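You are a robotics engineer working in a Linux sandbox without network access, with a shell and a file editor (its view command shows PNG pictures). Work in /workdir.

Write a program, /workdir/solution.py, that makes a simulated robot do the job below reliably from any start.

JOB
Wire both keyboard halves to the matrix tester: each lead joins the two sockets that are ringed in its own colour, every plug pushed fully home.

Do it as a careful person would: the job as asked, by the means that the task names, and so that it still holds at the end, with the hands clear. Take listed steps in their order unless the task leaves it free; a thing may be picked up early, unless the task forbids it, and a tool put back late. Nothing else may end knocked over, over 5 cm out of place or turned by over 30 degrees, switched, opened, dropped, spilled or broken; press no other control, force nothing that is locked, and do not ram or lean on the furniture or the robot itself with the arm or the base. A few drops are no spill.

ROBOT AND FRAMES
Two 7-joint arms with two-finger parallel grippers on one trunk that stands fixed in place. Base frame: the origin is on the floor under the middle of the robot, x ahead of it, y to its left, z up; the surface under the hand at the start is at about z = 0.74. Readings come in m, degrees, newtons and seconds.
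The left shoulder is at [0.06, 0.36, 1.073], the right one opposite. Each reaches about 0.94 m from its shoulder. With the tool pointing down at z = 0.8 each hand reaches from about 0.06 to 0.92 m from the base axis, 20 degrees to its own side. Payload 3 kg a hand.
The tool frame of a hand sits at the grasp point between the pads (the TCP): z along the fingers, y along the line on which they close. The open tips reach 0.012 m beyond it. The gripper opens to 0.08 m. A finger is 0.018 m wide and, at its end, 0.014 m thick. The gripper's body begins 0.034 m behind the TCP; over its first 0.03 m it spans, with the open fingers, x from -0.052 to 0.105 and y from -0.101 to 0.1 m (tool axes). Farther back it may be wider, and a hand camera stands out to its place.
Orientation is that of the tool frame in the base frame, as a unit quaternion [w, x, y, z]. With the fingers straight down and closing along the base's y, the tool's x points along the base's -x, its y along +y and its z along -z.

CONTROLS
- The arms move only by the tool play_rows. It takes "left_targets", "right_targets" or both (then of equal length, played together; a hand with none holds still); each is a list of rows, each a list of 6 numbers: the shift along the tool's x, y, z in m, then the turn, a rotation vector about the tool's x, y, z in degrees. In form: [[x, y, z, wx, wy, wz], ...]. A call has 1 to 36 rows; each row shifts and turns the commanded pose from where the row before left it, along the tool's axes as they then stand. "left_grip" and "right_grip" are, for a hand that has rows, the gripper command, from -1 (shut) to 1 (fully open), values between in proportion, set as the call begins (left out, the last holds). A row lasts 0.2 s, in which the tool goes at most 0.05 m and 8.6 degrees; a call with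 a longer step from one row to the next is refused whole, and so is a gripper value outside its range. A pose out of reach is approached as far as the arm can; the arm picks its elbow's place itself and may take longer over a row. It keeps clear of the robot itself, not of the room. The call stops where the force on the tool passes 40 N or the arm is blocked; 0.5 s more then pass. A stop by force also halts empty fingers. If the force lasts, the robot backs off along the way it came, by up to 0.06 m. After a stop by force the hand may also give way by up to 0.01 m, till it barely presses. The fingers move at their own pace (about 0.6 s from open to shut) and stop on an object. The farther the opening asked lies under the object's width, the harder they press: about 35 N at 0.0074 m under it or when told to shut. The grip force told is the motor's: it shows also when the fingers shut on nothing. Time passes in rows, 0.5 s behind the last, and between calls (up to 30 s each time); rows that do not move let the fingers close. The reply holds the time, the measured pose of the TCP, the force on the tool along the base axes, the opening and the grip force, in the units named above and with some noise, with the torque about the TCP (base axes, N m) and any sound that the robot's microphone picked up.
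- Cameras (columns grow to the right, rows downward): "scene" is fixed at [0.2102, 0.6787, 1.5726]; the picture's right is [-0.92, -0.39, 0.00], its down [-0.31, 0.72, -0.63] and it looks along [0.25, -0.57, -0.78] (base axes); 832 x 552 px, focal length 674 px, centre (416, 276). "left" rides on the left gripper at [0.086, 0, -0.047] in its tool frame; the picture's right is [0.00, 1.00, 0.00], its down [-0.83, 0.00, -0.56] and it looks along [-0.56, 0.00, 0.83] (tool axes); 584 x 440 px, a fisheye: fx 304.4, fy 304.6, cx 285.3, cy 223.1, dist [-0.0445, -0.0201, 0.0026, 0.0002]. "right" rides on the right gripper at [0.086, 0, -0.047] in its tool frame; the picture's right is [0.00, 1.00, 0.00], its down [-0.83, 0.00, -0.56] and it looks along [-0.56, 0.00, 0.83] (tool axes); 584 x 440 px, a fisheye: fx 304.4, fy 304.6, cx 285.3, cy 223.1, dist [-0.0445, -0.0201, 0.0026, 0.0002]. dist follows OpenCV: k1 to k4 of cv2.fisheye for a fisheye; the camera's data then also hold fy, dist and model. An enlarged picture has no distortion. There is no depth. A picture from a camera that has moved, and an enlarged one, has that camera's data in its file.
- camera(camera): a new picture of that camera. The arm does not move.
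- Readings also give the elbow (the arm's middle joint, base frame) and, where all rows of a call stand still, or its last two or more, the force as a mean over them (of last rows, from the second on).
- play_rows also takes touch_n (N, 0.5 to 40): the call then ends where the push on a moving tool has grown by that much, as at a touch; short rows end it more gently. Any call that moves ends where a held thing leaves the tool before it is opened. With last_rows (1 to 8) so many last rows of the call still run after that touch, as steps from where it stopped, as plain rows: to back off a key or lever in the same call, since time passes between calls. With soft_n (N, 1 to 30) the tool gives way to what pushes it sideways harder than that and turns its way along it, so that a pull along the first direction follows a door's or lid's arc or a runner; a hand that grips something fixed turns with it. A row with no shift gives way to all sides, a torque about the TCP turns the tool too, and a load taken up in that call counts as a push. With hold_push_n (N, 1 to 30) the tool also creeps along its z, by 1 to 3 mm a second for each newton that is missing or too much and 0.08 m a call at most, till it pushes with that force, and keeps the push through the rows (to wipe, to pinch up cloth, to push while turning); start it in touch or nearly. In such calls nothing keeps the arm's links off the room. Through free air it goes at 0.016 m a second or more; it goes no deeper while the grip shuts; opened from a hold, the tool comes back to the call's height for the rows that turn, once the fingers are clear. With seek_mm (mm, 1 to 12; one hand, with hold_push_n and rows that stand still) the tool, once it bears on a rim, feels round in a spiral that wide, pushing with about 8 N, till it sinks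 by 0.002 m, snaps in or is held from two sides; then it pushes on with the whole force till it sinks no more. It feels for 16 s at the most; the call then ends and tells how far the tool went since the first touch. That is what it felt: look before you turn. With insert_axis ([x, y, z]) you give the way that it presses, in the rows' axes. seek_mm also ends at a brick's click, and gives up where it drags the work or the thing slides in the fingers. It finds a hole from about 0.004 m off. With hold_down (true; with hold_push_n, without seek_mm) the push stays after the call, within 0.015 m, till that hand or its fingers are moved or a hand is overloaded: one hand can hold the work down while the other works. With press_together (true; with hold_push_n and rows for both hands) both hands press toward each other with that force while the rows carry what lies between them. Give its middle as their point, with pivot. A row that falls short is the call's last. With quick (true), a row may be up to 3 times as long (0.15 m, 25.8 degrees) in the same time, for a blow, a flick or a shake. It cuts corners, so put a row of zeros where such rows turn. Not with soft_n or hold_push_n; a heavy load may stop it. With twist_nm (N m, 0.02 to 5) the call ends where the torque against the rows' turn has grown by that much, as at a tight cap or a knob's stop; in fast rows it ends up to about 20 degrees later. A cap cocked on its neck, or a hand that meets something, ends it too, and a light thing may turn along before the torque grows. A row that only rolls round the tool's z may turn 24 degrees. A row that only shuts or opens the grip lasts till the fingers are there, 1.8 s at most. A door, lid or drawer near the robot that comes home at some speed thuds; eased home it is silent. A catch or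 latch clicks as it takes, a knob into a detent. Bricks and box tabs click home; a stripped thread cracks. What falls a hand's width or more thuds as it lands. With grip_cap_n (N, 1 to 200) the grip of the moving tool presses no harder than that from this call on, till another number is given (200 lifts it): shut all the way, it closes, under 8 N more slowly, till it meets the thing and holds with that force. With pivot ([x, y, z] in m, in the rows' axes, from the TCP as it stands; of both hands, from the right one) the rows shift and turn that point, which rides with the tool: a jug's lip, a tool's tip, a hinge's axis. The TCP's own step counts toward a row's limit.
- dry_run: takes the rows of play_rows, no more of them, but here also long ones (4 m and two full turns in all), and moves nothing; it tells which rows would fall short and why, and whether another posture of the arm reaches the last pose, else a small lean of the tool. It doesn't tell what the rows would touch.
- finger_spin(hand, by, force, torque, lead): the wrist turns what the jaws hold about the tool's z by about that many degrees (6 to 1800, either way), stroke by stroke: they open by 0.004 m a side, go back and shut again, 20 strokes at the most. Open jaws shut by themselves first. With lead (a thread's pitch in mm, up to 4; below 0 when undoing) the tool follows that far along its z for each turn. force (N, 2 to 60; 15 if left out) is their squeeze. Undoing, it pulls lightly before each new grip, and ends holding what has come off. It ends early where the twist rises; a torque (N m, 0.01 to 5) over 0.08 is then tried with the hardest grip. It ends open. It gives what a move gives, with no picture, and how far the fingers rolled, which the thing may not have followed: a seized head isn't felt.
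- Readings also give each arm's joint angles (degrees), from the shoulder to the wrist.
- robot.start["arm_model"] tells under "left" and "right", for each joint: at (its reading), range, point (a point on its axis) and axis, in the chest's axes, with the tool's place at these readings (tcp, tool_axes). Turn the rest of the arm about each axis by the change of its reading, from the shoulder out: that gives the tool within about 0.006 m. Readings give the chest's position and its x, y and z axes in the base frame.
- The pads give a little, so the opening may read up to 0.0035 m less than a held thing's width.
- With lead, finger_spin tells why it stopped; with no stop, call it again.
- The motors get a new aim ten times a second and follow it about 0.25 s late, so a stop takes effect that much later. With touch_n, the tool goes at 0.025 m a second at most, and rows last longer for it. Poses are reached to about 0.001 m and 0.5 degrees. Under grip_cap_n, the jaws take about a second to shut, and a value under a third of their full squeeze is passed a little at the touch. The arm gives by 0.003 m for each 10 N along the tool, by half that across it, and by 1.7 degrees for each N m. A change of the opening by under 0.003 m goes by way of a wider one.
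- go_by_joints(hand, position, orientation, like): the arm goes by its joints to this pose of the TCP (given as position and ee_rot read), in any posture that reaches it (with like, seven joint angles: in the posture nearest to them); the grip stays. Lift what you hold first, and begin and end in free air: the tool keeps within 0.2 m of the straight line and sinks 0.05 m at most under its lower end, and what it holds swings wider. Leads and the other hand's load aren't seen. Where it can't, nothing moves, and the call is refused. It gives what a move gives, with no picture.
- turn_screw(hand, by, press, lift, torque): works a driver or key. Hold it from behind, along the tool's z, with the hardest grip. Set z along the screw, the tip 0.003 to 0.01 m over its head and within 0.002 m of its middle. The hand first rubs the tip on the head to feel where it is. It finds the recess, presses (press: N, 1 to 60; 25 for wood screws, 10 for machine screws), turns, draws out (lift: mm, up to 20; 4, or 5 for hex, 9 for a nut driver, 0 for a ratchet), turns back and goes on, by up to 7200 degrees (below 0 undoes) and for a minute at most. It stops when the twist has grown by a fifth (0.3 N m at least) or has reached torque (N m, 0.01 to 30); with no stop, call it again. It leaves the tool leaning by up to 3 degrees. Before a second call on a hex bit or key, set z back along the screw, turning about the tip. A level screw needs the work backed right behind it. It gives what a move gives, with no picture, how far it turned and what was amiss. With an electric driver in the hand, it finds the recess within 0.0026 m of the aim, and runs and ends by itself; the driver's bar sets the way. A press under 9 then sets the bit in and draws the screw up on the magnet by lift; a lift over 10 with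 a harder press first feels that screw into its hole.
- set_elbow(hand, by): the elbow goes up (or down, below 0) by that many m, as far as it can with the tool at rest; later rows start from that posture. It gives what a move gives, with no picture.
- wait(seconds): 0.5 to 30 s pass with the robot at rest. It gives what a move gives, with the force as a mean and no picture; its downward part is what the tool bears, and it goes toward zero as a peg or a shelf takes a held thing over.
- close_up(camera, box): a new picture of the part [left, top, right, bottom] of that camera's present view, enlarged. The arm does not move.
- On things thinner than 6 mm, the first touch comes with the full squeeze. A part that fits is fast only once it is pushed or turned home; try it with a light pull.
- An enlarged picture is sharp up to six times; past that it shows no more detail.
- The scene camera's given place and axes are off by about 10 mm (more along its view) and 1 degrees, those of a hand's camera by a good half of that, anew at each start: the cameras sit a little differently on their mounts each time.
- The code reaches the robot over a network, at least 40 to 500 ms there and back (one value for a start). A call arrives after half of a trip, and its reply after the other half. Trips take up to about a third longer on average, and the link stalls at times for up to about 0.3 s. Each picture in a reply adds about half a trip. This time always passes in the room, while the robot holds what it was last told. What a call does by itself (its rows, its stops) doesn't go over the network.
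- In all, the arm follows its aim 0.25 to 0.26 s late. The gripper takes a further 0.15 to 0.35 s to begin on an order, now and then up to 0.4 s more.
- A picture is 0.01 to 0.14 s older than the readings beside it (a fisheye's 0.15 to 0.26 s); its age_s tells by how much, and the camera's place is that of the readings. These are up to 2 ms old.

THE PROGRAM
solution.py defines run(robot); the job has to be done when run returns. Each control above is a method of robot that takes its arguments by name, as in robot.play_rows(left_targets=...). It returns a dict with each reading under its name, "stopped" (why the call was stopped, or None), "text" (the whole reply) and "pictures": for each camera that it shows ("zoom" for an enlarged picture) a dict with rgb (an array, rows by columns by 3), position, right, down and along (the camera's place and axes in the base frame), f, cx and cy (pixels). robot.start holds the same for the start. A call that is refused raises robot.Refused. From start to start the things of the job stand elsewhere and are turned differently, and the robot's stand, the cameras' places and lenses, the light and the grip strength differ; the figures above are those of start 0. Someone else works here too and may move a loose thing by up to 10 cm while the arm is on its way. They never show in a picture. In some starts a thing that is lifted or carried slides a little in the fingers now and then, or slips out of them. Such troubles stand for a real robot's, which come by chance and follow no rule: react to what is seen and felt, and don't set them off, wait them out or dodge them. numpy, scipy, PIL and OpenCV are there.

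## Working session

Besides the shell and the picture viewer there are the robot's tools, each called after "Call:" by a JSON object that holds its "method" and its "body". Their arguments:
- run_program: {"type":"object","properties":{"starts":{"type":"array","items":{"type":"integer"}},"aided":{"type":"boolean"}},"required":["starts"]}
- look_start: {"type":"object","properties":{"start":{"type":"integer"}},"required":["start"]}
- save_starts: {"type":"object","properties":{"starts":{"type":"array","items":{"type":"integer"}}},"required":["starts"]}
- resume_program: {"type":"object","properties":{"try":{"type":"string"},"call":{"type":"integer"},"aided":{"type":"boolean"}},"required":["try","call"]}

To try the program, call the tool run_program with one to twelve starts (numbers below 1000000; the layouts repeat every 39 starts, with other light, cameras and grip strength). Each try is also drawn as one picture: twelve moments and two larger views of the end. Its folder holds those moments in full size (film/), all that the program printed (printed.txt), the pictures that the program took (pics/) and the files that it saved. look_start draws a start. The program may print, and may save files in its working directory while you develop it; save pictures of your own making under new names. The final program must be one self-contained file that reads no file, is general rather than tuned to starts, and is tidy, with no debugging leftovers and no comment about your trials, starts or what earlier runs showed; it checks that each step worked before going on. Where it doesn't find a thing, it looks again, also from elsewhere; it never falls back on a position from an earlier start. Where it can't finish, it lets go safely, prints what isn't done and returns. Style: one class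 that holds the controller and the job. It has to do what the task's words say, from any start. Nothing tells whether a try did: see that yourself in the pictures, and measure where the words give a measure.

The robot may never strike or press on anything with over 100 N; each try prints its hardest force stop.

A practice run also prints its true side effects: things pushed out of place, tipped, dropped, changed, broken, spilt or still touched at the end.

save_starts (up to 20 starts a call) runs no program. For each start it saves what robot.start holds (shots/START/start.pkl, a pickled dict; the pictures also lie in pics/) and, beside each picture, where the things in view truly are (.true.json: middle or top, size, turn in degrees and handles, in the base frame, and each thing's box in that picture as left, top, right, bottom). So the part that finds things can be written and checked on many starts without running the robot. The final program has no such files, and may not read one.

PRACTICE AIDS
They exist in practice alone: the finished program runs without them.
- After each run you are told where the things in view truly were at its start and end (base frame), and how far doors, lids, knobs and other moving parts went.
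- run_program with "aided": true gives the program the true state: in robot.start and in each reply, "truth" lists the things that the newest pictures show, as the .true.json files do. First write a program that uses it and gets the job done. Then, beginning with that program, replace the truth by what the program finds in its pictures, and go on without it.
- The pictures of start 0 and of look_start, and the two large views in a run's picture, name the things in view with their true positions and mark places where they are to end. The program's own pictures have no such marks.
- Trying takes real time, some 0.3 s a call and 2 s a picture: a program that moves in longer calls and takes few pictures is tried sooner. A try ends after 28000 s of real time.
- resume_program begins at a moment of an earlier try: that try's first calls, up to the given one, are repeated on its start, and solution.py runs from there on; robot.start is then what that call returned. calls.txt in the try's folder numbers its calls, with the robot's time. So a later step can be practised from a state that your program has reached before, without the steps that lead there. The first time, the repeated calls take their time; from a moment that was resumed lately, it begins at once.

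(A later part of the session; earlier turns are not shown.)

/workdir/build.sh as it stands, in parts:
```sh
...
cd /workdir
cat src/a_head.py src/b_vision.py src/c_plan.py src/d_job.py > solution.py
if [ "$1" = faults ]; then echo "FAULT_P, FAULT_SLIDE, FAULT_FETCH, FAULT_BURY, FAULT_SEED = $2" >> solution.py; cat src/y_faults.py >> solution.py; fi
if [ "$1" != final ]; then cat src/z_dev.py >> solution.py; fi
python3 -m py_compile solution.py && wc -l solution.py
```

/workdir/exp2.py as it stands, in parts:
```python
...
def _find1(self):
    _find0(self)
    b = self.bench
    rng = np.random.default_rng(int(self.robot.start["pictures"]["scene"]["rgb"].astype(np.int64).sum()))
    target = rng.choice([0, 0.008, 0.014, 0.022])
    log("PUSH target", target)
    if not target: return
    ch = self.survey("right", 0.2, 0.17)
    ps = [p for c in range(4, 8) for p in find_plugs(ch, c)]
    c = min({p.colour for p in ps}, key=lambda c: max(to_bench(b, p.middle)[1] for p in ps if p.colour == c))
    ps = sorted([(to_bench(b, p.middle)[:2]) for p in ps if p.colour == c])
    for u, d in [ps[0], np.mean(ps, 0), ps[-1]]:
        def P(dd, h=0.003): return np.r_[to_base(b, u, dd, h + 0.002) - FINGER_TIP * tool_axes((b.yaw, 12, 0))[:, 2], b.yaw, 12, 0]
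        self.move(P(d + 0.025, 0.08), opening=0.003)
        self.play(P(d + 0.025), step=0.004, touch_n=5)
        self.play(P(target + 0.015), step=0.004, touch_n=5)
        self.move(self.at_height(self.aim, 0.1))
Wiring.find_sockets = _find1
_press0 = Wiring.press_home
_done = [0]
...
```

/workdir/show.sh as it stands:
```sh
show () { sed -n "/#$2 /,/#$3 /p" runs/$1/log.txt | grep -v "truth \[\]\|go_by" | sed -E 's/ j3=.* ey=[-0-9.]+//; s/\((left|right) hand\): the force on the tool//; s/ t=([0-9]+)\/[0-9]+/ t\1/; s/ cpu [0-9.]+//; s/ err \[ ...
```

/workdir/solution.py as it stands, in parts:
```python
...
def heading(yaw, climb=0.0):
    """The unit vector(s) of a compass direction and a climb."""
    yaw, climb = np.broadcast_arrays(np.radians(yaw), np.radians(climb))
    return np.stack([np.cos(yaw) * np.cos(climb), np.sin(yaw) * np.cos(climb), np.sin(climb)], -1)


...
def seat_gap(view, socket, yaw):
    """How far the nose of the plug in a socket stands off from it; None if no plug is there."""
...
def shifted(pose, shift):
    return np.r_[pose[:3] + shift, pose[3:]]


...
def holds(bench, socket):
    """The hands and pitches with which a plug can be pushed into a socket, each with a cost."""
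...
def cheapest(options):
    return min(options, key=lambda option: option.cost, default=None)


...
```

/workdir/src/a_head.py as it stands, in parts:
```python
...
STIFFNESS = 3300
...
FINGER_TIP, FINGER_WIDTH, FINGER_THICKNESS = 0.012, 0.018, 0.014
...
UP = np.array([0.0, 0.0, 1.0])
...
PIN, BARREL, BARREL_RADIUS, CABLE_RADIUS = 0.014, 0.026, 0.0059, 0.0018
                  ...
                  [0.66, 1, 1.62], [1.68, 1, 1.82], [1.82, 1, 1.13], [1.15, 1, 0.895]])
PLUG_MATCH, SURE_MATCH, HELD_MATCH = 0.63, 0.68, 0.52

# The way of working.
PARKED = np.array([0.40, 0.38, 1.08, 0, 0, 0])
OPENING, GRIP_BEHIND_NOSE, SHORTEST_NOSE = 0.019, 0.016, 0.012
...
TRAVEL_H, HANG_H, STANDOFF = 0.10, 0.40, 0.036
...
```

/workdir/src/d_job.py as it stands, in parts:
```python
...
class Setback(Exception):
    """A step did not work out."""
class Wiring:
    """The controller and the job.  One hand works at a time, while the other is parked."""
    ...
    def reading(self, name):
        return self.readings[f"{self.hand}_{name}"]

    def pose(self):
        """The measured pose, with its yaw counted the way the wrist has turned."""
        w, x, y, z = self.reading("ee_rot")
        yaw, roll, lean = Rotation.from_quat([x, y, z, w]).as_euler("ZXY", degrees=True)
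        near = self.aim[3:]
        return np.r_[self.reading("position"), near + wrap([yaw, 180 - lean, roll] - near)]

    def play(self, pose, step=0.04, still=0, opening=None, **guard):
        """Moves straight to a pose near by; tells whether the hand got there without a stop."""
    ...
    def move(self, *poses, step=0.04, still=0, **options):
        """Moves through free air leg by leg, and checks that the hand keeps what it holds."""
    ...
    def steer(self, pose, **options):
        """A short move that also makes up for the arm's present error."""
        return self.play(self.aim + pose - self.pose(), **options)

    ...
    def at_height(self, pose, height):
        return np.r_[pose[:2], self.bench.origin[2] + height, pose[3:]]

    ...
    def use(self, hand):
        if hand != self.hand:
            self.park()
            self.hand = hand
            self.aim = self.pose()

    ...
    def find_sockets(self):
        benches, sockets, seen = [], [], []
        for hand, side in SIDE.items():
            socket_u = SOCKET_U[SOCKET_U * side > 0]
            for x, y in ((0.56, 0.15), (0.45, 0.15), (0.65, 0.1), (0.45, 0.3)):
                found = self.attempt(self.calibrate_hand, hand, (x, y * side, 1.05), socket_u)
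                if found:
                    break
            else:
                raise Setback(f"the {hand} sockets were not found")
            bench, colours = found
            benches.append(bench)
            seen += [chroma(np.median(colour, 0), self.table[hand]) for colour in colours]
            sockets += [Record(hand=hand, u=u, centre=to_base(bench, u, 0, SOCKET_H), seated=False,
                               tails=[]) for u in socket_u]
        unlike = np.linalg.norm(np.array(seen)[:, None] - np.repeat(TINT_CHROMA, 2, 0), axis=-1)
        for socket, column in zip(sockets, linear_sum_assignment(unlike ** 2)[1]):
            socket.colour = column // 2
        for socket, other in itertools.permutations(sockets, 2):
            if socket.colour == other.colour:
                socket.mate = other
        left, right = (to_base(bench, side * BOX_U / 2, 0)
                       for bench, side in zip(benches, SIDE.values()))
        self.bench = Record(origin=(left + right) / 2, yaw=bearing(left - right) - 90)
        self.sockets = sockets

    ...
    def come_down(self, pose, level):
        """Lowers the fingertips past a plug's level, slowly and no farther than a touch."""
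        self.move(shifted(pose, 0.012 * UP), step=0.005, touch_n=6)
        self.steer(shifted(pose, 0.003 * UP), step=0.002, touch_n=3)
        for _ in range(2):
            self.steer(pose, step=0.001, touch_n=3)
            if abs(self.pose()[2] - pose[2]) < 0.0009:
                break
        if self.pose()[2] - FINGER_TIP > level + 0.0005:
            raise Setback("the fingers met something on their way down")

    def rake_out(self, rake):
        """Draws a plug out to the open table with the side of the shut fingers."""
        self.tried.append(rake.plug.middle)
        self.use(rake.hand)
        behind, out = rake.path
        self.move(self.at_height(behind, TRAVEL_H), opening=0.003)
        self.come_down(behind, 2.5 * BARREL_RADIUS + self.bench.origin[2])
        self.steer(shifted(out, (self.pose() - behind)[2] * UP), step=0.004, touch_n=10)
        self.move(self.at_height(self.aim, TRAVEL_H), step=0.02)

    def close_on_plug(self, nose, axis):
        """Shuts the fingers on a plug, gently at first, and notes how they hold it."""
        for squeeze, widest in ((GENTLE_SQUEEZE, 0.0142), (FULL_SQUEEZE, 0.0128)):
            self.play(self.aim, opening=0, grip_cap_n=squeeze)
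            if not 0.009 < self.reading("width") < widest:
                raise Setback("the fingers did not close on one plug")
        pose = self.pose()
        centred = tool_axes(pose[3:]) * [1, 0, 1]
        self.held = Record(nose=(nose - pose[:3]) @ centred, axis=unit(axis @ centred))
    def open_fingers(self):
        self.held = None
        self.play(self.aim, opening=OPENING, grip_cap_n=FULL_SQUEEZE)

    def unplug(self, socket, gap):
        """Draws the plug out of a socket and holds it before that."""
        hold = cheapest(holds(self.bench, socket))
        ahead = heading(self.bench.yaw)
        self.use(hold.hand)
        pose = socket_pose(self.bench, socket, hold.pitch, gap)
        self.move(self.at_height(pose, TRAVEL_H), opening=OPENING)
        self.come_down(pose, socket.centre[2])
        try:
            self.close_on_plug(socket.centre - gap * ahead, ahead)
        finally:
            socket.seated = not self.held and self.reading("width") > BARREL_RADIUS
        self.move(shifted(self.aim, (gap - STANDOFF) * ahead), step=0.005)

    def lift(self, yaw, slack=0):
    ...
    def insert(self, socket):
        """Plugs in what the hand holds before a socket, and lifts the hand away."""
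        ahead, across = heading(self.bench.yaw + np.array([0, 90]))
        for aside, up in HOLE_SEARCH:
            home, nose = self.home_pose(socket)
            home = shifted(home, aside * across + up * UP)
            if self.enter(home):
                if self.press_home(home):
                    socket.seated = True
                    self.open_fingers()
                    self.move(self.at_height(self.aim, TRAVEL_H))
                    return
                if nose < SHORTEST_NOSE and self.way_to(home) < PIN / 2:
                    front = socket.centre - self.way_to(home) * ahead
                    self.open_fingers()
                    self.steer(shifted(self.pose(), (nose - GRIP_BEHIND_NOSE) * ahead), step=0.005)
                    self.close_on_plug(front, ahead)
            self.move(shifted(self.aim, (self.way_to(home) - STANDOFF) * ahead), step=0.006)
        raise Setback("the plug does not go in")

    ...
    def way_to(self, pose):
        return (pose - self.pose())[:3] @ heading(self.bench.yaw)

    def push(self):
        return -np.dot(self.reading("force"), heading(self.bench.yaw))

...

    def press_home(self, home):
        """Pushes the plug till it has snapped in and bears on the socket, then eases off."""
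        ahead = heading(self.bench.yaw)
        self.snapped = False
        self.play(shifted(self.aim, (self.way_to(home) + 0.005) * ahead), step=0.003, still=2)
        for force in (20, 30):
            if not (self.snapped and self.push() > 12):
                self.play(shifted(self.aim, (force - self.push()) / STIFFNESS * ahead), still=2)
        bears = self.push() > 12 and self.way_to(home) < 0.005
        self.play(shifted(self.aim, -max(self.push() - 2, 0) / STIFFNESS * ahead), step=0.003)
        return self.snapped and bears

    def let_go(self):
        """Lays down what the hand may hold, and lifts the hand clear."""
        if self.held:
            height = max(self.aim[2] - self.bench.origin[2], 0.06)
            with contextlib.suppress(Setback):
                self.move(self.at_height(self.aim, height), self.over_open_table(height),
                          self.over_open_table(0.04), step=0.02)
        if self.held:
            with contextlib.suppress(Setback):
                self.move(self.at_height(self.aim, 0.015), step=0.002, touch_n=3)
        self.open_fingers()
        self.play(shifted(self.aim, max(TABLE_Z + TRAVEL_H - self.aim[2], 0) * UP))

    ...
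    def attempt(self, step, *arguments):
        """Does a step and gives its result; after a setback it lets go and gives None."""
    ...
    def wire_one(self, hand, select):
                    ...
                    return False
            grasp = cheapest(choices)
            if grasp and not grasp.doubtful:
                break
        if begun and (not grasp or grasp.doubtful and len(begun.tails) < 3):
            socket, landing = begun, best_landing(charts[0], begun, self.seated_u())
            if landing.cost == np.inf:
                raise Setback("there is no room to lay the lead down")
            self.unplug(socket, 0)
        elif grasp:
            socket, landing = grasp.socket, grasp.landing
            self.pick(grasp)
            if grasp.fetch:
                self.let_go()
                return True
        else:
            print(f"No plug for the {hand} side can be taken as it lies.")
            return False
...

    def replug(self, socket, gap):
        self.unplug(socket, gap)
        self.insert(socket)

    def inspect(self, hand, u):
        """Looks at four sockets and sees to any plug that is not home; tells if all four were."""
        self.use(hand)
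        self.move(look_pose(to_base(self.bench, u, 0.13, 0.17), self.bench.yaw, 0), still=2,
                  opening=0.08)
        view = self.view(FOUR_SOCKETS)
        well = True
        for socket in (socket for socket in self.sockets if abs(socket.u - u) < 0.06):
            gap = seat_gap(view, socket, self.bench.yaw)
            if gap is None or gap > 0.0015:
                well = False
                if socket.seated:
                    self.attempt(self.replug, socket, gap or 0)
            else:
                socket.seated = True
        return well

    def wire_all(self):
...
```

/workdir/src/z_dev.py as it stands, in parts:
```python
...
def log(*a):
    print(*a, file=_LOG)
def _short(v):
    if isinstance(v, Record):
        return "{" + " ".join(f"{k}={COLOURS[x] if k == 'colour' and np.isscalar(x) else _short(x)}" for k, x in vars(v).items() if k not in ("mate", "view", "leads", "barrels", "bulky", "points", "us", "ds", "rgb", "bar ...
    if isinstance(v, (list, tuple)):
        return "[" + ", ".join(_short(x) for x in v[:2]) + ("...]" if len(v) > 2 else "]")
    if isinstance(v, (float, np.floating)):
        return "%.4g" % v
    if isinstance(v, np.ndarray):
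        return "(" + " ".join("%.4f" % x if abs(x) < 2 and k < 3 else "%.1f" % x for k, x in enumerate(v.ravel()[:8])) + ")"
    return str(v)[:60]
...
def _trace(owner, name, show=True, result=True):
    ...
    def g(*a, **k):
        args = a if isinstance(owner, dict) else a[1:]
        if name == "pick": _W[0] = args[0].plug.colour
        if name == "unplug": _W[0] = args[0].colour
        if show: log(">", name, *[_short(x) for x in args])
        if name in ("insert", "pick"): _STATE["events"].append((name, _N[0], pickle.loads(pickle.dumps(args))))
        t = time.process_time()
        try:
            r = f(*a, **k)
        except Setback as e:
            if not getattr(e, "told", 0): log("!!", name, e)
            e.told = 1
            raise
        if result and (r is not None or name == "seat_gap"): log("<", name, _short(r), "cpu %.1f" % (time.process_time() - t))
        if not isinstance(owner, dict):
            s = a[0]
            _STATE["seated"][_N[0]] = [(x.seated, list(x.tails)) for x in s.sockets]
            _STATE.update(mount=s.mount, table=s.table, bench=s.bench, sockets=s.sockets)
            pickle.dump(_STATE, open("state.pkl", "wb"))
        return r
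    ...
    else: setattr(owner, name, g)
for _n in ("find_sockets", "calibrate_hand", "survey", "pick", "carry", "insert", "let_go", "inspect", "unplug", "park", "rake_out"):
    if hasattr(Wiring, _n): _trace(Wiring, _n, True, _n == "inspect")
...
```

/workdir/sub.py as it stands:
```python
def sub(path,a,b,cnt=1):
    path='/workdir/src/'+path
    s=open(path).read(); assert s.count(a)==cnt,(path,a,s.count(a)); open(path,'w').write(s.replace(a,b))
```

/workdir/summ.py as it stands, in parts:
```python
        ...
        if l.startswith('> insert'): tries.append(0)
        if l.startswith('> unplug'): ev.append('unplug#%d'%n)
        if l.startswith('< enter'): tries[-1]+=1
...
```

```bash
cd /workdir; . ./show.sh; show 018_start60 444 449 150; echo; show 018_start177 68 71 150; echo; show 018_start177 79 86 150; echo; show 018_start216 134 137 150; cat > t56.py <<'E'
import re,glob,numpy as np
G=[];N=[]
for f in sorted(glob.glob('runs/01[4678]_start*/log.txt')):
    cur=None
    for l in open(f):
        if l.startswith('> inspect'): cur=[]; key=(f[5:-8],l.split()[-1])
        if l.startswith('< seat_gap'):
            cur.append(np.nan if 'None' in l else float(l.split()[2])*1e3)
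            if len(cur)==4 and not np.isnan(cur).any(): G.append(cur); N.append(key)
G=np.array(G); k=np.array([n[1] for n in N])
for u in sorted(set(k)): print(u,G[k==u].mean(0).round(2),G[k==u].std(0).round(2),'common sd',G[k==u].mean(1).std().round(2),'resid sd',(G[k==u]-G[k==u].mean(1,keepdims=True)).std(0).round(2))
R=G-np.sort(G,1)[:,1:3].mean(1,keepdims=True)
for i in np.argsort(-R.max(1))[:8]: print(N[i],G[i].round(1))
E
python3 t56.py
```

```text
  #444 camera {'camera': 'left'}
     truth [([0.512, 0.316, 0.778], 90), ([0.315, 0.067, 0.746], 90)]
    fit {colour=orange middle=(0.3151 0.0673 0.7456) yaw=-106 match=1}
  #445 t731 l 15 rows (0.3141 0.0716 0.7640 -106.3 -0.3 -0.2) F [-0.9, -0.1, -0.3] w 0.0191  ch_n=6  
  #446 t732 l 4 rows (0.3159 0.0701 0.7569 -106.4 0.1 0.1) F [0.6, -0.9, 0.0] w 0.0191  ch_n=3  
  #447 t734 l 4 rows (0.3157 0.0699 0.7525 -105.9 -0.0 0.2) F [0.5, 0.0, 0.3] w 0.0191  ch_n=3 STOP row 4  changed by as much as was asked; the comman
  #448 t735 l 1 rows (0.3156 0.0702 0.7526 -105.9 -0.0 0.2) F [0.1, -0.2, -0.4] w 0.0171  ap_n=6 grip=-1 STOP row 1  passed its limit at 40 N (the rea
!! pick the fingers did not close on one plug
> let_go
  #449 t736 l 1 rows (0.3155 0.0703 0.7527 -105.9 -0.0 0.2) F [0.2, 0.6, 0.2] w 0.0193  ap_n=2e+02 grip=-0.53  

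  #68 t125 r 3 rows (0.4642 -0.2324 0.9117 0.2 -1.9 0.3) F [0.1, 0.6, -0.2] w 0.003  grip=-0.93  
  #69 t127 r 3 rows (0.5092 -0.2627 0.8406 0.5 16.2 -0.1) F [0.2, 0.0, 0.9] w 0.003  grip=-0.93  
  #70 t131 r 15 rows (0.5109 -0.2642 0.7714 0.4 16.2 0.1) F [-0.4, 1.1, 0.7] w 0.003  ch_n=6 STOP row 15  changed by as much as was asked; the command
!! rake_out the right hand did not get there
> let_go
  #71 t132 r 1 rows (0.5108 -0.2642 0.7714 0.4 16.2 0.1) F [0.6, 0.0, 0.1] w 0.0192  ap_n=2e+02 grip=-0.53  

  #79 t148 l 4 rows (0.4716 0.1777 0.9204 0.3 10.6 0.4) F [-0.4, 0.0, -0.5] w 0.0038  grip=-0.93  
  #80 t150 l 4 rows (0.5077 0.0750 0.8399 0.4 15.6 0.3) F [-0.6, -0.4, 1.0] w 0.0038  grip=-0.93  
  #81 t153 l 15 rows (0.5072 0.0767 0.7694 0.3 15.7 0.2) F [-0.6, -0.1, 0.2] w 0.0038  ch_n=6  
  #82 t155 l 5 rows (0.5082 0.0757 0.7647 0.3 16.3 -0.0) F [-0.4, 0.0, 0.0] w 0.0038  ch_n=3 STOP row 5  changed by as much as was asked; the commande
  #83 t156 l 8 rows (0.5082 0.0758 0.7647 0.3 16.3 -0.0) F [-0.6, -0.2, 0.9] w 0.0038  ch_n=3 STOP row 3  changed by as much as was asked; the command
  #84 t158 l 8 rows (0.5081 0.0759 0.7647 0.3 16.3 -0.0) F [0.2, -0.4, 1.0] w 0.0038  ch_n=3 STOP row 4  changed by as much as was asked; the commande
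  #85 t162 l 19 rows (0.4333 0.0759 0.7632 -0.2 -0.3 -0.2) F [0.2, 0.4, -0.5] w 0.0038  ch_n=10  
  #86 t164 l 4 rows (0.4338 0.0766 0.8401 -0.2 -0.3 -0.2) F [0.7, -0.2, 0.3] w 0.0038   

  #134 t265 r 3 rows (0.4642 -0.2278 0.9124 0.1 -1.9 0.1) F [0.0, 0.0, -0.1] w 0.0035  grip=-0.93  
  #135 t266 r 3 rows (0.5087 -0.2527 0.8387 -0.2 16.2 0.0) F [0.3, 0.1, 0.3] w 0.0035  grip=-0.93  
  #136 t270 r 15 rows (0.5085 -0.2544 0.7696 -0.2 16.2 0.1) F [-0.4, 0.7, -0.1] w 0.0035  ch_n=6 STOP row 15  passed its limit at 40 N (the readings a
!! rake_out the right hand did not get there
> let_go
  #137 t272 r 1 rows (0.5084 -0.2545 0.7697 -0.2 16.2 0.1) F [1.0, -0.1, 0.3] w 0.0184  ap_n=2e+02 grip=-0.53  
-0.075 [0.14 0.05 0.49 0.09] [0.37 0.33 0.36 0.37] common sd 0.33 resid sd [0.18 0.1  0.14 0.16]
-0.261 [-0.12  0.07  0.12  0.21] [0.34 0.36 0.35 0.37] common sd 0.3 resid sd [0.19 0.17 0.21 0.18]
0.075 [-0.17  0.15  0.09 -0.15] [0.25 0.31 0.33 0.6 ] common sd 0.3 resid sd [0.18 0.15 0.2  0.41]
0.261 [-0.04 -0.05 -0.17  0.02] [0.31 0.3  0.29 0.34] common sd 0.28 resid sd [0.12 0.11 0.1  0.21]
('014_start39', '0.075') [-0.2  0.4  0.   3.4]
('016_start127', '0.261') [-0.2 -0.2 -0.2  1. ]
('016_start127', '0.261') [-0.2 -0.2 -0.2  0.8]
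('014_start44', '-0.075') [0.2 0.4 1.2 0.6]
('014_start55', '-0.261') [0.  1.  0.4 0.2]
('014_start39', '-0.261') [-0.2  0.   0.6 -0.2]
('018_start99', '-0.075') [ 0.  -0.2  0.6 -0.4]
('017_start20', '-0.075') [0.2 0.  0.8 0.2]
```

```bash
cd /workdir; python3 - <<'E'
from sub import sub
sub('d_job.py','''        for _ in range(2):
            self.steer(pose, step=0.001, touch_n=3)
            if abs(self.pose()[2] - pose[2]) < 0.0009:
                break
        if self.pose()[2] - FINGER_TIP > level + 0.0005:
            raise Setback("the fingers met something on their way down")

    def rake_out(self, rake):
        """Draws a plug out to the open table with the side of the shut fingers."""
        self.tried.append(rake.plug.middle)
        self.use(rake.hand)
        behind, out = rake.path
        self.move(self.at_height(behind, TRAVEL_H), opening=0.003)
        self.come_down(behind, 2.5 * BARREL_RADIUS + self.bench.origin[2])
        self.steer(shifted(out, (self.pose() - behind)[2] * UP), step=0.004, touch_n=10)
        self.move(self.at_height(self.aim, TRAVEL_H), step=0.02)
''','''        for _ in range(2):
            free = self.steer(pose, step=0.001, touch_n=3)
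            if free or self.pose()[2] < pose[2] + 0.001:
                break
        if self.pose()[2] - FINGER_TIP > level + 0.0005:
            raise Setback("the fingers met something on their way down")
        if not free or self.pose()[2] < pose[2] - 0.0007:
            self.steer(shifted(self.pose(), 0.0007 * UP))

    def rake_out(self, rake):
        """Draws a plug away from the boxes: from behind it or, with no room there, from on top."""
        self.tried.append(rake.plug.middle)
        self.use(rake.hand)
        behind, out = rake.path
        self.move(self.at_height(behind, TRAVEL_H), opening=0.003)
        self.move(shifted(behind, 0.024 * UP), step=0.005, touch_n=6)
        for height in (0.012, 0):
            self.steer(shifted(behind, height * UP), step=0.0015, touch_n=3)
        if self.pose()[2] < behind[2] + 0.003:
            self.steer(shifted(out, 0.001 * UP), step=0.004, touch_n=10)
        else:
            self.play(shifted(self.aim, -0.03 * heading(self.bench.yaw)), step=0.002, hold_push_n=4)
            self.aim = self.pose()
        self.move(self.at_height(self.aim, TRAVEL_H), step=0.02)
''')
sub('d_job.py','''    def unplug(self, socket, gap):
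        """Draws the plug out of a socket and holds it before that."""
        hold = cheapest(holds(self.bench, socket))
''','''    def take_from_socket(self, socket, gap):
        """Takes hold of the plug that stands off from a socket by gap, if one is there."""
        hold = cheapest(holds(self.bench, socket))
''')
sub('d_job.py','''            socket.seated = not self.held and self.reading("width") > BARREL_RADIUS
        self.move(shifted(self.aim, (gap - STANDOFF) * ahead), step=0.005)
''','''            socket.seated = self.reading("width") > BARREL_RADIUS

    def unplug(self, socket):
        """Draws the held plug out of its socket."""
        socket.seated = False
        self.move(shifted(self.aim, -STANDOFF * heading(self.bench.yaw)), step=0.005)
''')
sub('d_job.py','''                if self.press_home(home):
                    socket.seated = True
                    self.open_fingers()
                    self.move(self.at_height(self.aim, TRAVEL_H))
                    return
''','''                if self.press_home(home, must_snap=True):
                    self.leave(socket)
                    return
''')
sub('d_job.py','''    def press_home(self, home):
        """Pushes the plug till it has snapped in and bears on the socket, then eases off."""
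        ahead = heading(self.bench.yaw)
        self.snapped = False
''','''    def press_home(self, home, must_snap):
        """Pushes the plug till it bears on the socket, then eases off; tells whether it is home."""
        ahead = heading(self.bench.yaw)
        self.snapped = not must_snap
''')
sub('d_job.py','''    def let_go(self):
''','''    def leave(self, socket):
        socket.seated = True
        self.open_fingers()
        self.move(self.at_height(self.aim, TRAVEL_H))

    def press_again(self, socket, gap):
        """Sees to a plug that stands off from its socket."""
        self.take_from_socket(socket, gap)
        socket.pressed_again = True
        home = shifted(self.pose(), gap * heading(self.bench.yaw))
        if gap < PIN / 3 and self.press_home(home, must_snap=False):
            self.leave(socket)
        else:
            self.unplug(socket)
            self.insert(socket)

    def let_go(self):
''')
sub('d_job.py','''            self.unplug(socket, 0)
''','''            self.take_from_socket(socket, 0)
            self.unplug(socket)
''')
sub('d_job.py','''    def replug(self, socket, gap):
        self.unplug(socket, gap)
        self.insert(socket)

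''','')
sub('d_job.py','''        well = True
        for socket in (socket for socket in self.sockets if abs(socket.u - u) < 0.06):
            gap = seat_gap(view, socket, self.bench.yaw)
            if gap is None or gap > 0.0015:
                well = False
                if socket.seated:
                    self.attempt(self.replug, socket, gap or 0)
            else:
                socket.seated = True
        return well
''','''        sockets = [socket for socket in self.sockets if abs(socket.u - u) < 0.06]
        gaps = [seat_gap(view, socket, self.bench.yaw) for socket in sockets]
        usual = np.median([gap or 0 for gap in gaps])
        well = True
        for socket, gap in zip(sockets, gaps):
            limit = SEAT_GAP if socket.pressed_again else min(usual + ODD_GAP, SEAT_GAP)
            if gap is None or gap > limit:
                well = False
                if socket.seated or gap:
                    self.attempt(self.press_again, socket, gap or 0)
            else:
                socket.seated = True
        return well
''')
sub('d_job.py','''seated=False,
                               tails=[]) for u in socket_u]''','''seated=False,
                               pressed_again=False, tails=[]) for u in socket_u]''')
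sub('a_head.py','''# The way of working.
''','''# A plug is home if it stands off by no more than this, and hardly more than its neighbours.
SEAT_GAP, ODD_GAP = 0.0015, 0.00065

# The way of working.
''')
sub('a_head.py','''PLUG_MATCH, SURE_MATCH, HELD_MATCH = 0.63, 0.68, 0.52

# A plug''','''PLUG_MATCH, SURE_MATCH, HELD_MATCH = 0.63, 0.68, 0.52
# A plug''')
sub('z_dev.py','''"inspect", "unplug", "park"''','''"inspect", "unplug", "press_again", "park"''')
sub('z_dev.py','''if name == "unplug": _W''','''if name in ("unplug", "press_again"): _W''')
sub('z_dev.py','''"tails", "seated")''','''"tails", "seated", "pressed_again", "path")''')
E
sed -i "s/        if l.startswith('> unplug'): ev.append('unplug#%d'%n)/        if l.startswith(('> unplug','> press_again','> rake_out')): ev.append(l.split()[1]+'#%d'%n)/" summ.py
cat >> t56.py <<'E'
for th in (0.55,0.65,0.75): print(th,((G-np.median(G,1,keepdims=True))>th).any(1).sum(),len(G))
E
python3 t56.py | tail -3
python3 - <<'E'
s=open('/workdir/exp2.py').read()
s=s[:s.index('_press0 =')].replace('[0, 0.008, 0.014, 0.022]','[0.008, 0.014, 0.02]').replace('''    log("PUSH target", target)''','''    log("PUSH target", target)
    if b.origin[0] > 0.55: return''')
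s+='''_leave0 = Wiring.leave
_count = [0]
def _leave1(self, socket):
    _count[0] += 1
    by = {2: 0.0009, 5: 0.003, 9: 0.007, 14: 0.011}.get(_count[0])
    if by:
        ahead = heading(self.bench.yaw); p0 = self.pose()
        for _ in range(12):
            left = by - self.way_to(p0)
            if left < 0.0002: break
            self.play(shifted(self.aim, -min(max(left, 0.0006), 0.002) * ahead), still=2)
        self.play(shifted(self.aim, -self.push() / STIFFNESS * ahead), still=2)
        log("PULLED", socket.u, "%.1f" % (self.way_to(p0) * 1e3))
    _leave0(self, socket)
Wiring.leave = _leave1
'''
open('/workdir/exp2.py','w').write(s)
E
grep -n "unplug\|press_home\|replug" src/y_faults.py; ./build.sh; cat exp2.py >> solution.py; python3 -m py_compile solution.py; sed -n '/def take_from_socket/,/def lift/p' src/d_job.py
```

```text
0.55 11 170
0.65 7 170
0.75 3 170
1312 solution.py
    def take_from_socket(self, socket, gap):
        """Takes hold of the plug that stands off from a socket by gap, if one is there."""
        hold = cheapest(holds(self.bench, socket))
        ahead = heading(self.bench.yaw)
        self.use(hold.hand)
        pose = socket_pose(self.bench, socket, hold.pitch, gap)
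        self.move(self.at_height(pose, TRAVEL_H), opening=OPENING)
        self.come_down(pose, socket.centre[2])
        try:
            self.close_on_plug(socket.centre - gap * ahead, ahead)
        finally:
            socket.seated = self.reading("width") > BARREL_RADIUS

    def unplug(self, socket):
        """Draws the held plug out of its socket."""
        socket.seated = False
        self.move(shifted(self.aim, -STANDOFF * heading(self.bench.yaw)), step=0.005)

    def lift(self, yaw, slack=0):
```

Call:
{"method": "run_program", "body": {"starts": [294,333,372,411,62,67], "aided": true}}

```text
start 294: the program ran to its end; ended at 1235 s after 725 calls; force stops 0; side effects: none; picture: runs/019_start294/film.png
truly, at the start (base frame, m): red lead middle [0.414, 0.157, 0.743]; red plug middle [0.478, -0.006, 0.746], turned 22.0 degrees; red plug middle [0.337, 0.314, 0.746], turned -52.0 degrees; orange lead middle [0.276, 0.249, 0.743]; orange plug middle [0.271, 0.074, 0.746], turned -3.0 degrees; orange plug middle [0.282, 0.424, 0.746], turned -2.0 degrees; yellow lead middle [0.371, 0.249, 0.743]; yellow plug middle [0.39, 0.075, 0.746], turned 5.0 degrees; yellow plug middle [0.353, 0.423, 0.746], turned 7.0 degrees; green lead middle [0.306, 0.201, 0.743]; green plug middle [0.302, 0.026, 0.746], turned -2.0 degrees; green plug middle [0.31, 0.376, 0.746], turned -2.0 degrees; blue lead middle [0.464, -0.306, 0.743]; blue plug middle [0.511, -0.142, 0.746], turned -36.0 degrees; blue plug middle [0.403, -0.468, 0.746], turned -15.0 degrees; purple lead middle [0.319, -0.149, 0.743]
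truly, at the end (base frame, m): red lead middle [0.425, 0.211, 0.757]; red plug middle [0.512, 0.28, 0.778], turned 91.0 degrees; red plug middle [0.512, 0.13, 0.778], turned 90.0 degrees; orange lead middle [0.438, 0.204, 0.766]; orange plug middle [0.512, 0.316, 0.778], turned 133.0 degrees; orange plug middle [0.512, 0.094, 0.778], turned 87.0 degrees; yellow lead middle [0.425, 0.138, 0.757]; yellow plug middle [0.512, 0.058, 0.778], turned 129.0 degrees; yellow plug middle [0.512, 0.208, 0.778], turned -82.0 degrees; green lead middle [0.436, 0.133, 0.766]; green plug middle [0.512, 0.244, 0.778], turned 105.0 degrees; green plug middle [0.512, 0.022, 0.778], turned 68.0 degrees; blue lead middle [0.437, -0.138, 0.765]; blue plug middle [0.512, -0.022, 0.778], turned -89.0 degrees; blue plug middle [0.512, -0.244, 0.778], turned -140.0 degrees; purple lead middle [0.426, -0.128, 0.757]
Setback: the fingers did not close on one plug
All eight leads are wired.

start 333: the program ran to its end; ended at 1263 s after 767 calls; force stops 0; side effects: none; picture: runs/019_start333/film.png
truly, at the start (base frame, m): red lead middle [0.414, 0.157, 0.743]; red plug middle [0.478, -0.006, 0.746], turned 22.0 degrees; red plug middle [0.337, 0.314, 0.746], turned -52.0 degrees; orange lead middle [0.276, 0.249, 0.743]; orange plug middle [0.271, 0.074, 0.746], turned -3.0 degrees; orange plug middle [0.282, 0.424, 0.746], turned -2.0 degrees; yellow lead middle [0.371, 0.249, 0.743]; yellow plug middle [0.39, 0.075, 0.746], turned 5.0 degrees; yellow plug middle [0.353, 0.423, 0.746], turned 7.0 degrees; green lead middle [0.306, 0.201, 0.743]; green plug middle [0.302, 0.026, 0.746], turned -2.0 degrees; green plug middle [0.31, 0.376, 0.746], turned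 -2.0 degrees; blue lead middle [0.464, -0.307, 0.743]; blue plug middle [0.511, -0.143, 0.746], turned -36.0 degrees; blue plug middle [0.403, -0.468, 0.746], turned -15.0 degrees; purple lead middle [0.319, -0.149, 0.743]
truly, at the end (base frame, m): red lead middle [0.426, 0.211, 0.757]; red plug middle [0.512, 0.13, 0.778], turned -90.0 degrees; red plug middle [0.512, 0.28, 0.778], turned -66.0 degrees; orange lead middle [0.438, 0.204, 0.766]; orange plug middle [0.512, 0.316, 0.778], turned 177.0 degrees; orange plug middle [0.512, 0.094, 0.778], turned 62.0 degrees; yellow lead middle [0.426, 0.138, 0.757]; yellow plug middle [0.512, 0.058, 0.778], turned -163.0 degrees; yellow plug middle [0.512, 0.208, 0.778], turned -71.0 degrees; green lead middle [0.437, 0.133, 0.766]; green plug middle [0.512, 0.244, 0.778], turned 100.0 degrees; green plug middle [0.512, 0.022, 0.778], turned 90.0 degrees; blue lead middle [0.438, -0.139, 0.765]; blue plug middle [0.512, -0.022, 0.778], turned -90.0 degrees; blue plug middle [0.512, -0.244, 0.778], turned -97.0 degrees; purple lead middle [0.426, -0.128, 0.757]
Setback: the fingers met something on their way down
Setback: the fingers met something on their way down
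Setback: the fingers did not close on one plug
All eight leads are wired.

start 372: the program ran to its end; ended at 1214 s after 717 calls; force stops 0; side effects: none; picture: runs/019_start372/film.png
truly, at the start (base frame, m): red lead middle [0.414, 0.157, 0.743]; red plug middle [0.478, -0.006, 0.746], turned 22.0 degrees; red plug middle [0.337, 0.314, 0.746], turned -52.0 degrees; orange lead middle [0.276, 0.249, 0.743]; orange plug middle [0.271, 0.074, 0.746], turned -3.0 degrees; orange plug middle [0.282, 0.424, 0.746], turned -2.0 degrees; yellow lead middle [0.371, 0.249, 0.743]; yellow plug middle [0.39, 0.075, 0.746], turned 5.0 degrees; yellow plug middle [0.353, 0.423, 0.746], turned 7.0 degrees; green lead middle [0.306, 0.201, 0.743]; green plug middle [0.302, 0.026, 0.746], turned -2.0 degrees; green plug middle [0.31, 0.376, 0.746], turned -2.0 degrees; blue lead middle [0.464, -0.307, 0.743]; blue plug middle [0.511, -0.143, 0.746], turned -36.0 degrees; blue plug middle [0.403, -0.468, 0.746], turned -15.0 degrees; purple lead middle [0.319, -0.149, 0.743]
truly, at the end (base frame, m): red lead middle [0.426, 0.212, 0.757]; red plug middle [0.512, 0.13, 0.778], turned -90.0 degrees; red plug middle [0.512, 0.28, 0.778], turned 63.0 degrees; orange lead middle [0.438, 0.204, 0.766]; orange plug middle [0.512, 0.316, 0.778], turned 153.0 degrees; orange plug middle [0.512, 0.094, 0.778], turned 49.0 degrees; yellow lead middle [0.425, 0.137, 0.757]; yellow plug middle [0.512, 0.058, 0.778], turned -144.0 degrees; yellow plug middle [0.512, 0.208, 0.778], turned -90.0 degrees; green lead middle [0.437, 0.132, 0.766]; green plug middle [0.512, 0.244, 0.778], turned 46.0 degrees; green plug middle [0.512, 0.022, 0.778], turned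 -67.0 degrees; blue lead middle [0.438, -0.136, 0.763]; blue plug middle [0.512, -0.022, 0.778], turned -67.0 degrees; blue plug middle [0.512, -0.244, 0.778], turned -152.0 degrees; purple lead middle [0.426, -0.136, 0.758]
All eight leads are wired.

start 411: the program ran to its end; ended at 1230 s after 749 calls; force stops 0; side effects: none; picture: runs/019_start411/film.png
truly, at the start (base frame, m): red lead middle [0.414, 0.157, 0.743]; red plug middle [0.478, -0.006, 0.746], turned 22.0 degrees; red plug middle [0.337, 0.314, 0.746], turned -52.0 degrees; orange lead middle [0.276, 0.249, 0.743]; orange plug middle [0.271, 0.074, 0.746], turned -3.0 degrees; orange plug middle [0.282, 0.424, 0.746], turned -2.0 degrees; yellow lead middle [0.371, 0.249, 0.743]; yellow plug middle [0.39, 0.075, 0.746], turned 5.0 degrees; yellow plug middle [0.353, 0.423, 0.746], turned 7.0 degrees; green lead middle [0.306, 0.201, 0.743]; green plug middle [0.302, 0.026, 0.746], turned -2.0 degrees; green plug middle [0.31, 0.376, 0.746], turned -2.0 degrees; blue lead middle [0.464, -0.307, 0.743]; blue plug middle [0.511, -0.143, 0.746], turned -36.0 degrees; blue plug middle [0.403, -0.468, 0.746], turned -15.0 degrees; purple lead middle [0.319, -0.149, 0.743]
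truly, at the end (base frame, m): red lead middle [0.426, 0.211, 0.757]; red plug middle [0.512, 0.13, 0.778], turned -90.0 degrees; red plug middle [0.512, 0.28, 0.778], turned -91.0 degrees; orange lead middle [0.438, 0.204, 0.766]; orange plug middle [0.512, 0.316, 0.778], turned 127.0 degrees; orange plug middle [0.512, 0.094, 0.778], turned 61.0 degrees; yellow lead middle [0.426, 0.138, 0.757]; yellow plug middle [0.512, 0.058, 0.778], turned 92.0 degrees; yellow plug middle [0.512, 0.208, 0.778], turned -87.0 degrees; green lead middle [0.436, 0.132, 0.766]; green plug middle [0.512, 0.244, 0.778], turned 71.0 degrees; green plug middle [0.512, 0.022, 0.778], turned 85.0 degrees; blue lead middle [0.438, -0.137, 0.765]; blue plug middle [0.512, -0.022, 0.778], turned -105.0 degrees; blue plug middle [0.512, -0.244, 0.778], turned 92.0 degrees; purple lead middle [0.426, -0.13, 0.757]
All eight leads are wired.

start 62: the program ran to its end; ended at 124 s after 61 calls; force stops 0; side effects: none; picture: runs/019_start62/film.png
truly, at the start (base frame, m): red lead middle [0.418, 0.309, 0.744]; red plug middle [0.369, 0.141, 0.746], turned -10.0 degrees; red plug middle [0.485, 0.47, 0.746], turned -123.0 degrees; orange lead middle [0.294, 0.366, 0.743]; orange plug middle [0.283, 0.191, 0.746], turned -4.0 degrees; orange plug middle [0.304, 0.54, 0.746], turned -4.0 degrees; yellow lead middle [0.464, 0.316, 0.743]; yellow plug middle [0.492, 0.144, 0.746], turned 8.0 degrees; yellow plug middle [0.433, 0.488, 0.746], turned 6.0 degrees; green lead middle [0.237, 0.153, 0.743]; green plug middle [0.24, -0.022, 0.746], turned 1.0 degrees; green plug middle [0.235, 0.327, 0.746], turned 1.0 degrees; blue lead middle [0.356, -0.201, 0.743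]; blue plug middle [0.365, -0.026, 0.746], turned -3.0 degrees; blue plug middle [0.347, -0.376, 0.746], turned -3.0 degrees; purple lead middle [0.285, -0.271, 0.743]
truly, at the end (base frame, m): red lead middle [0.418, 0.309, 0.744]; red plug middle [0.369, 0.141, 0.746], turned -10.0 degrees; red plug middle [0.485, 0.47, 0.746], turned -123.0 degrees; orange lead middle [0.294, 0.366, 0.743]; orange plug middle [0.283, 0.191, 0.746], turned -4.0 degrees; orange plug middle [0.304, 0.54, 0.746], turned -4.0 degrees; yellow lead middle [0.464, 0.316, 0.743]; yellow plug middle [0.492, 0.144, 0.746], turned 8.0 degrees; yellow plug middle [0.433, 0.488, 0.746], turned 6.0 degrees; green lead middle [0.237, 0.153, 0.743]; green plug middle [0.24, -0.022, 0.746], turned 1.0 degrees; green plug middle [0.235, 0.327, 0.746], turned 1.0 degrees; blue lead middle [0.356, -0.201, 0.743]; blue plug middle [0.365, -0.026, 0.746], turned -3.0 degrees; blue plug middle [0.347, -0.376, 0.746], turned -3.0 degrees; purple lead middle [0.285, -0.271, 0.743]
Setback: the right hand did not get there
Setback: the right hand did not get there
The job is not done.  Leads not wired: red, orange, yellow, green, blue, purple, pink, white

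start 67: the program ran to its end; ended at 1126 s after 728 calls; force stops 0; side effects: none; picture: runs/019_start67/film.png
truly, at the start (base frame, m): red lead middle [0.642, 0.199, 0.744]; red plug middle [0.605, 0.028, 0.746], turned -98.0 degrees; red plug middle [0.691, 0.367, 0.746], turned -15.0 degrees; orange lead middle [0.435, 0.206, 0.743]; orange plug middle [0.438, 0.031, 0.746], turned 2.0 degrees; orange plug middle [0.431, 0.381, 0.746], turned 1.0 degrees; yellow lead middle [0.621, 0.128, 0.743]; yellow plug middle [0.621, -0.047, 0.746], turned -1.0 degrees; yellow plug middle [0.62, 0.303, 0.746], turned -1.0 degrees; green lead middle [0.482, 0.203, 0.743]; green plug middle [0.488, 0.028, 0.746], turned 2.0 degrees; green plug middle [0.476, 0.378, 0.746], turned 2.0 degrees; blue lead middle [0.602, -0.316, 0.743]; blue plug middle [0.598, -0.141, 0.746], turned 1.0 degrees; blue plug middle [0.605, -0.491, 0.746], turned 1.0 degrees; purple lead middle [0.424, -0.284, 0.743]
truly, at the end (base frame, m): red lead middle [0.576, 0.16, 0.757]; red plug middle [0.662, 0.23, 0.778], turned 90.0 degrees; red plug middle [0.662, 0.08, 0.778], turned 90.0 degrees; orange lead middle [0.588, 0.153, 0.766]; orange plug middle [0.662, 0.266, 0.778], turned 49.0 degrees; orange plug middle [0.662, 0.044, 0.778], turned 51.0 degrees; yellow lead middle [0.576, 0.084, 0.759]; yellow plug middle [0.662, 0.158, 0.778], turned 95.0 degrees; yellow plug middle [0.662, 0.008, 0.778], turned 91.0 degrees; green lead middle [0.587, 0.082, 0.767]; green plug middle [0.662, 0.194, 0.778], turned 87.0 degrees; green plug middle [0.662, -0.028, 0.778], turned -71.0 degrees; blue lead middle [0.591, -0.184, 0.757]; blue plug middle [0.662,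 -0.294, 0.778], turned 61.0 degrees; blue plug middle [0.662, -0.072, 0.778], turned -131.0 degrees; purple lead middle [0.576, -0.179, 0.757]
Setback: the fingers did not close on one plug
All eight leads are wired.
```

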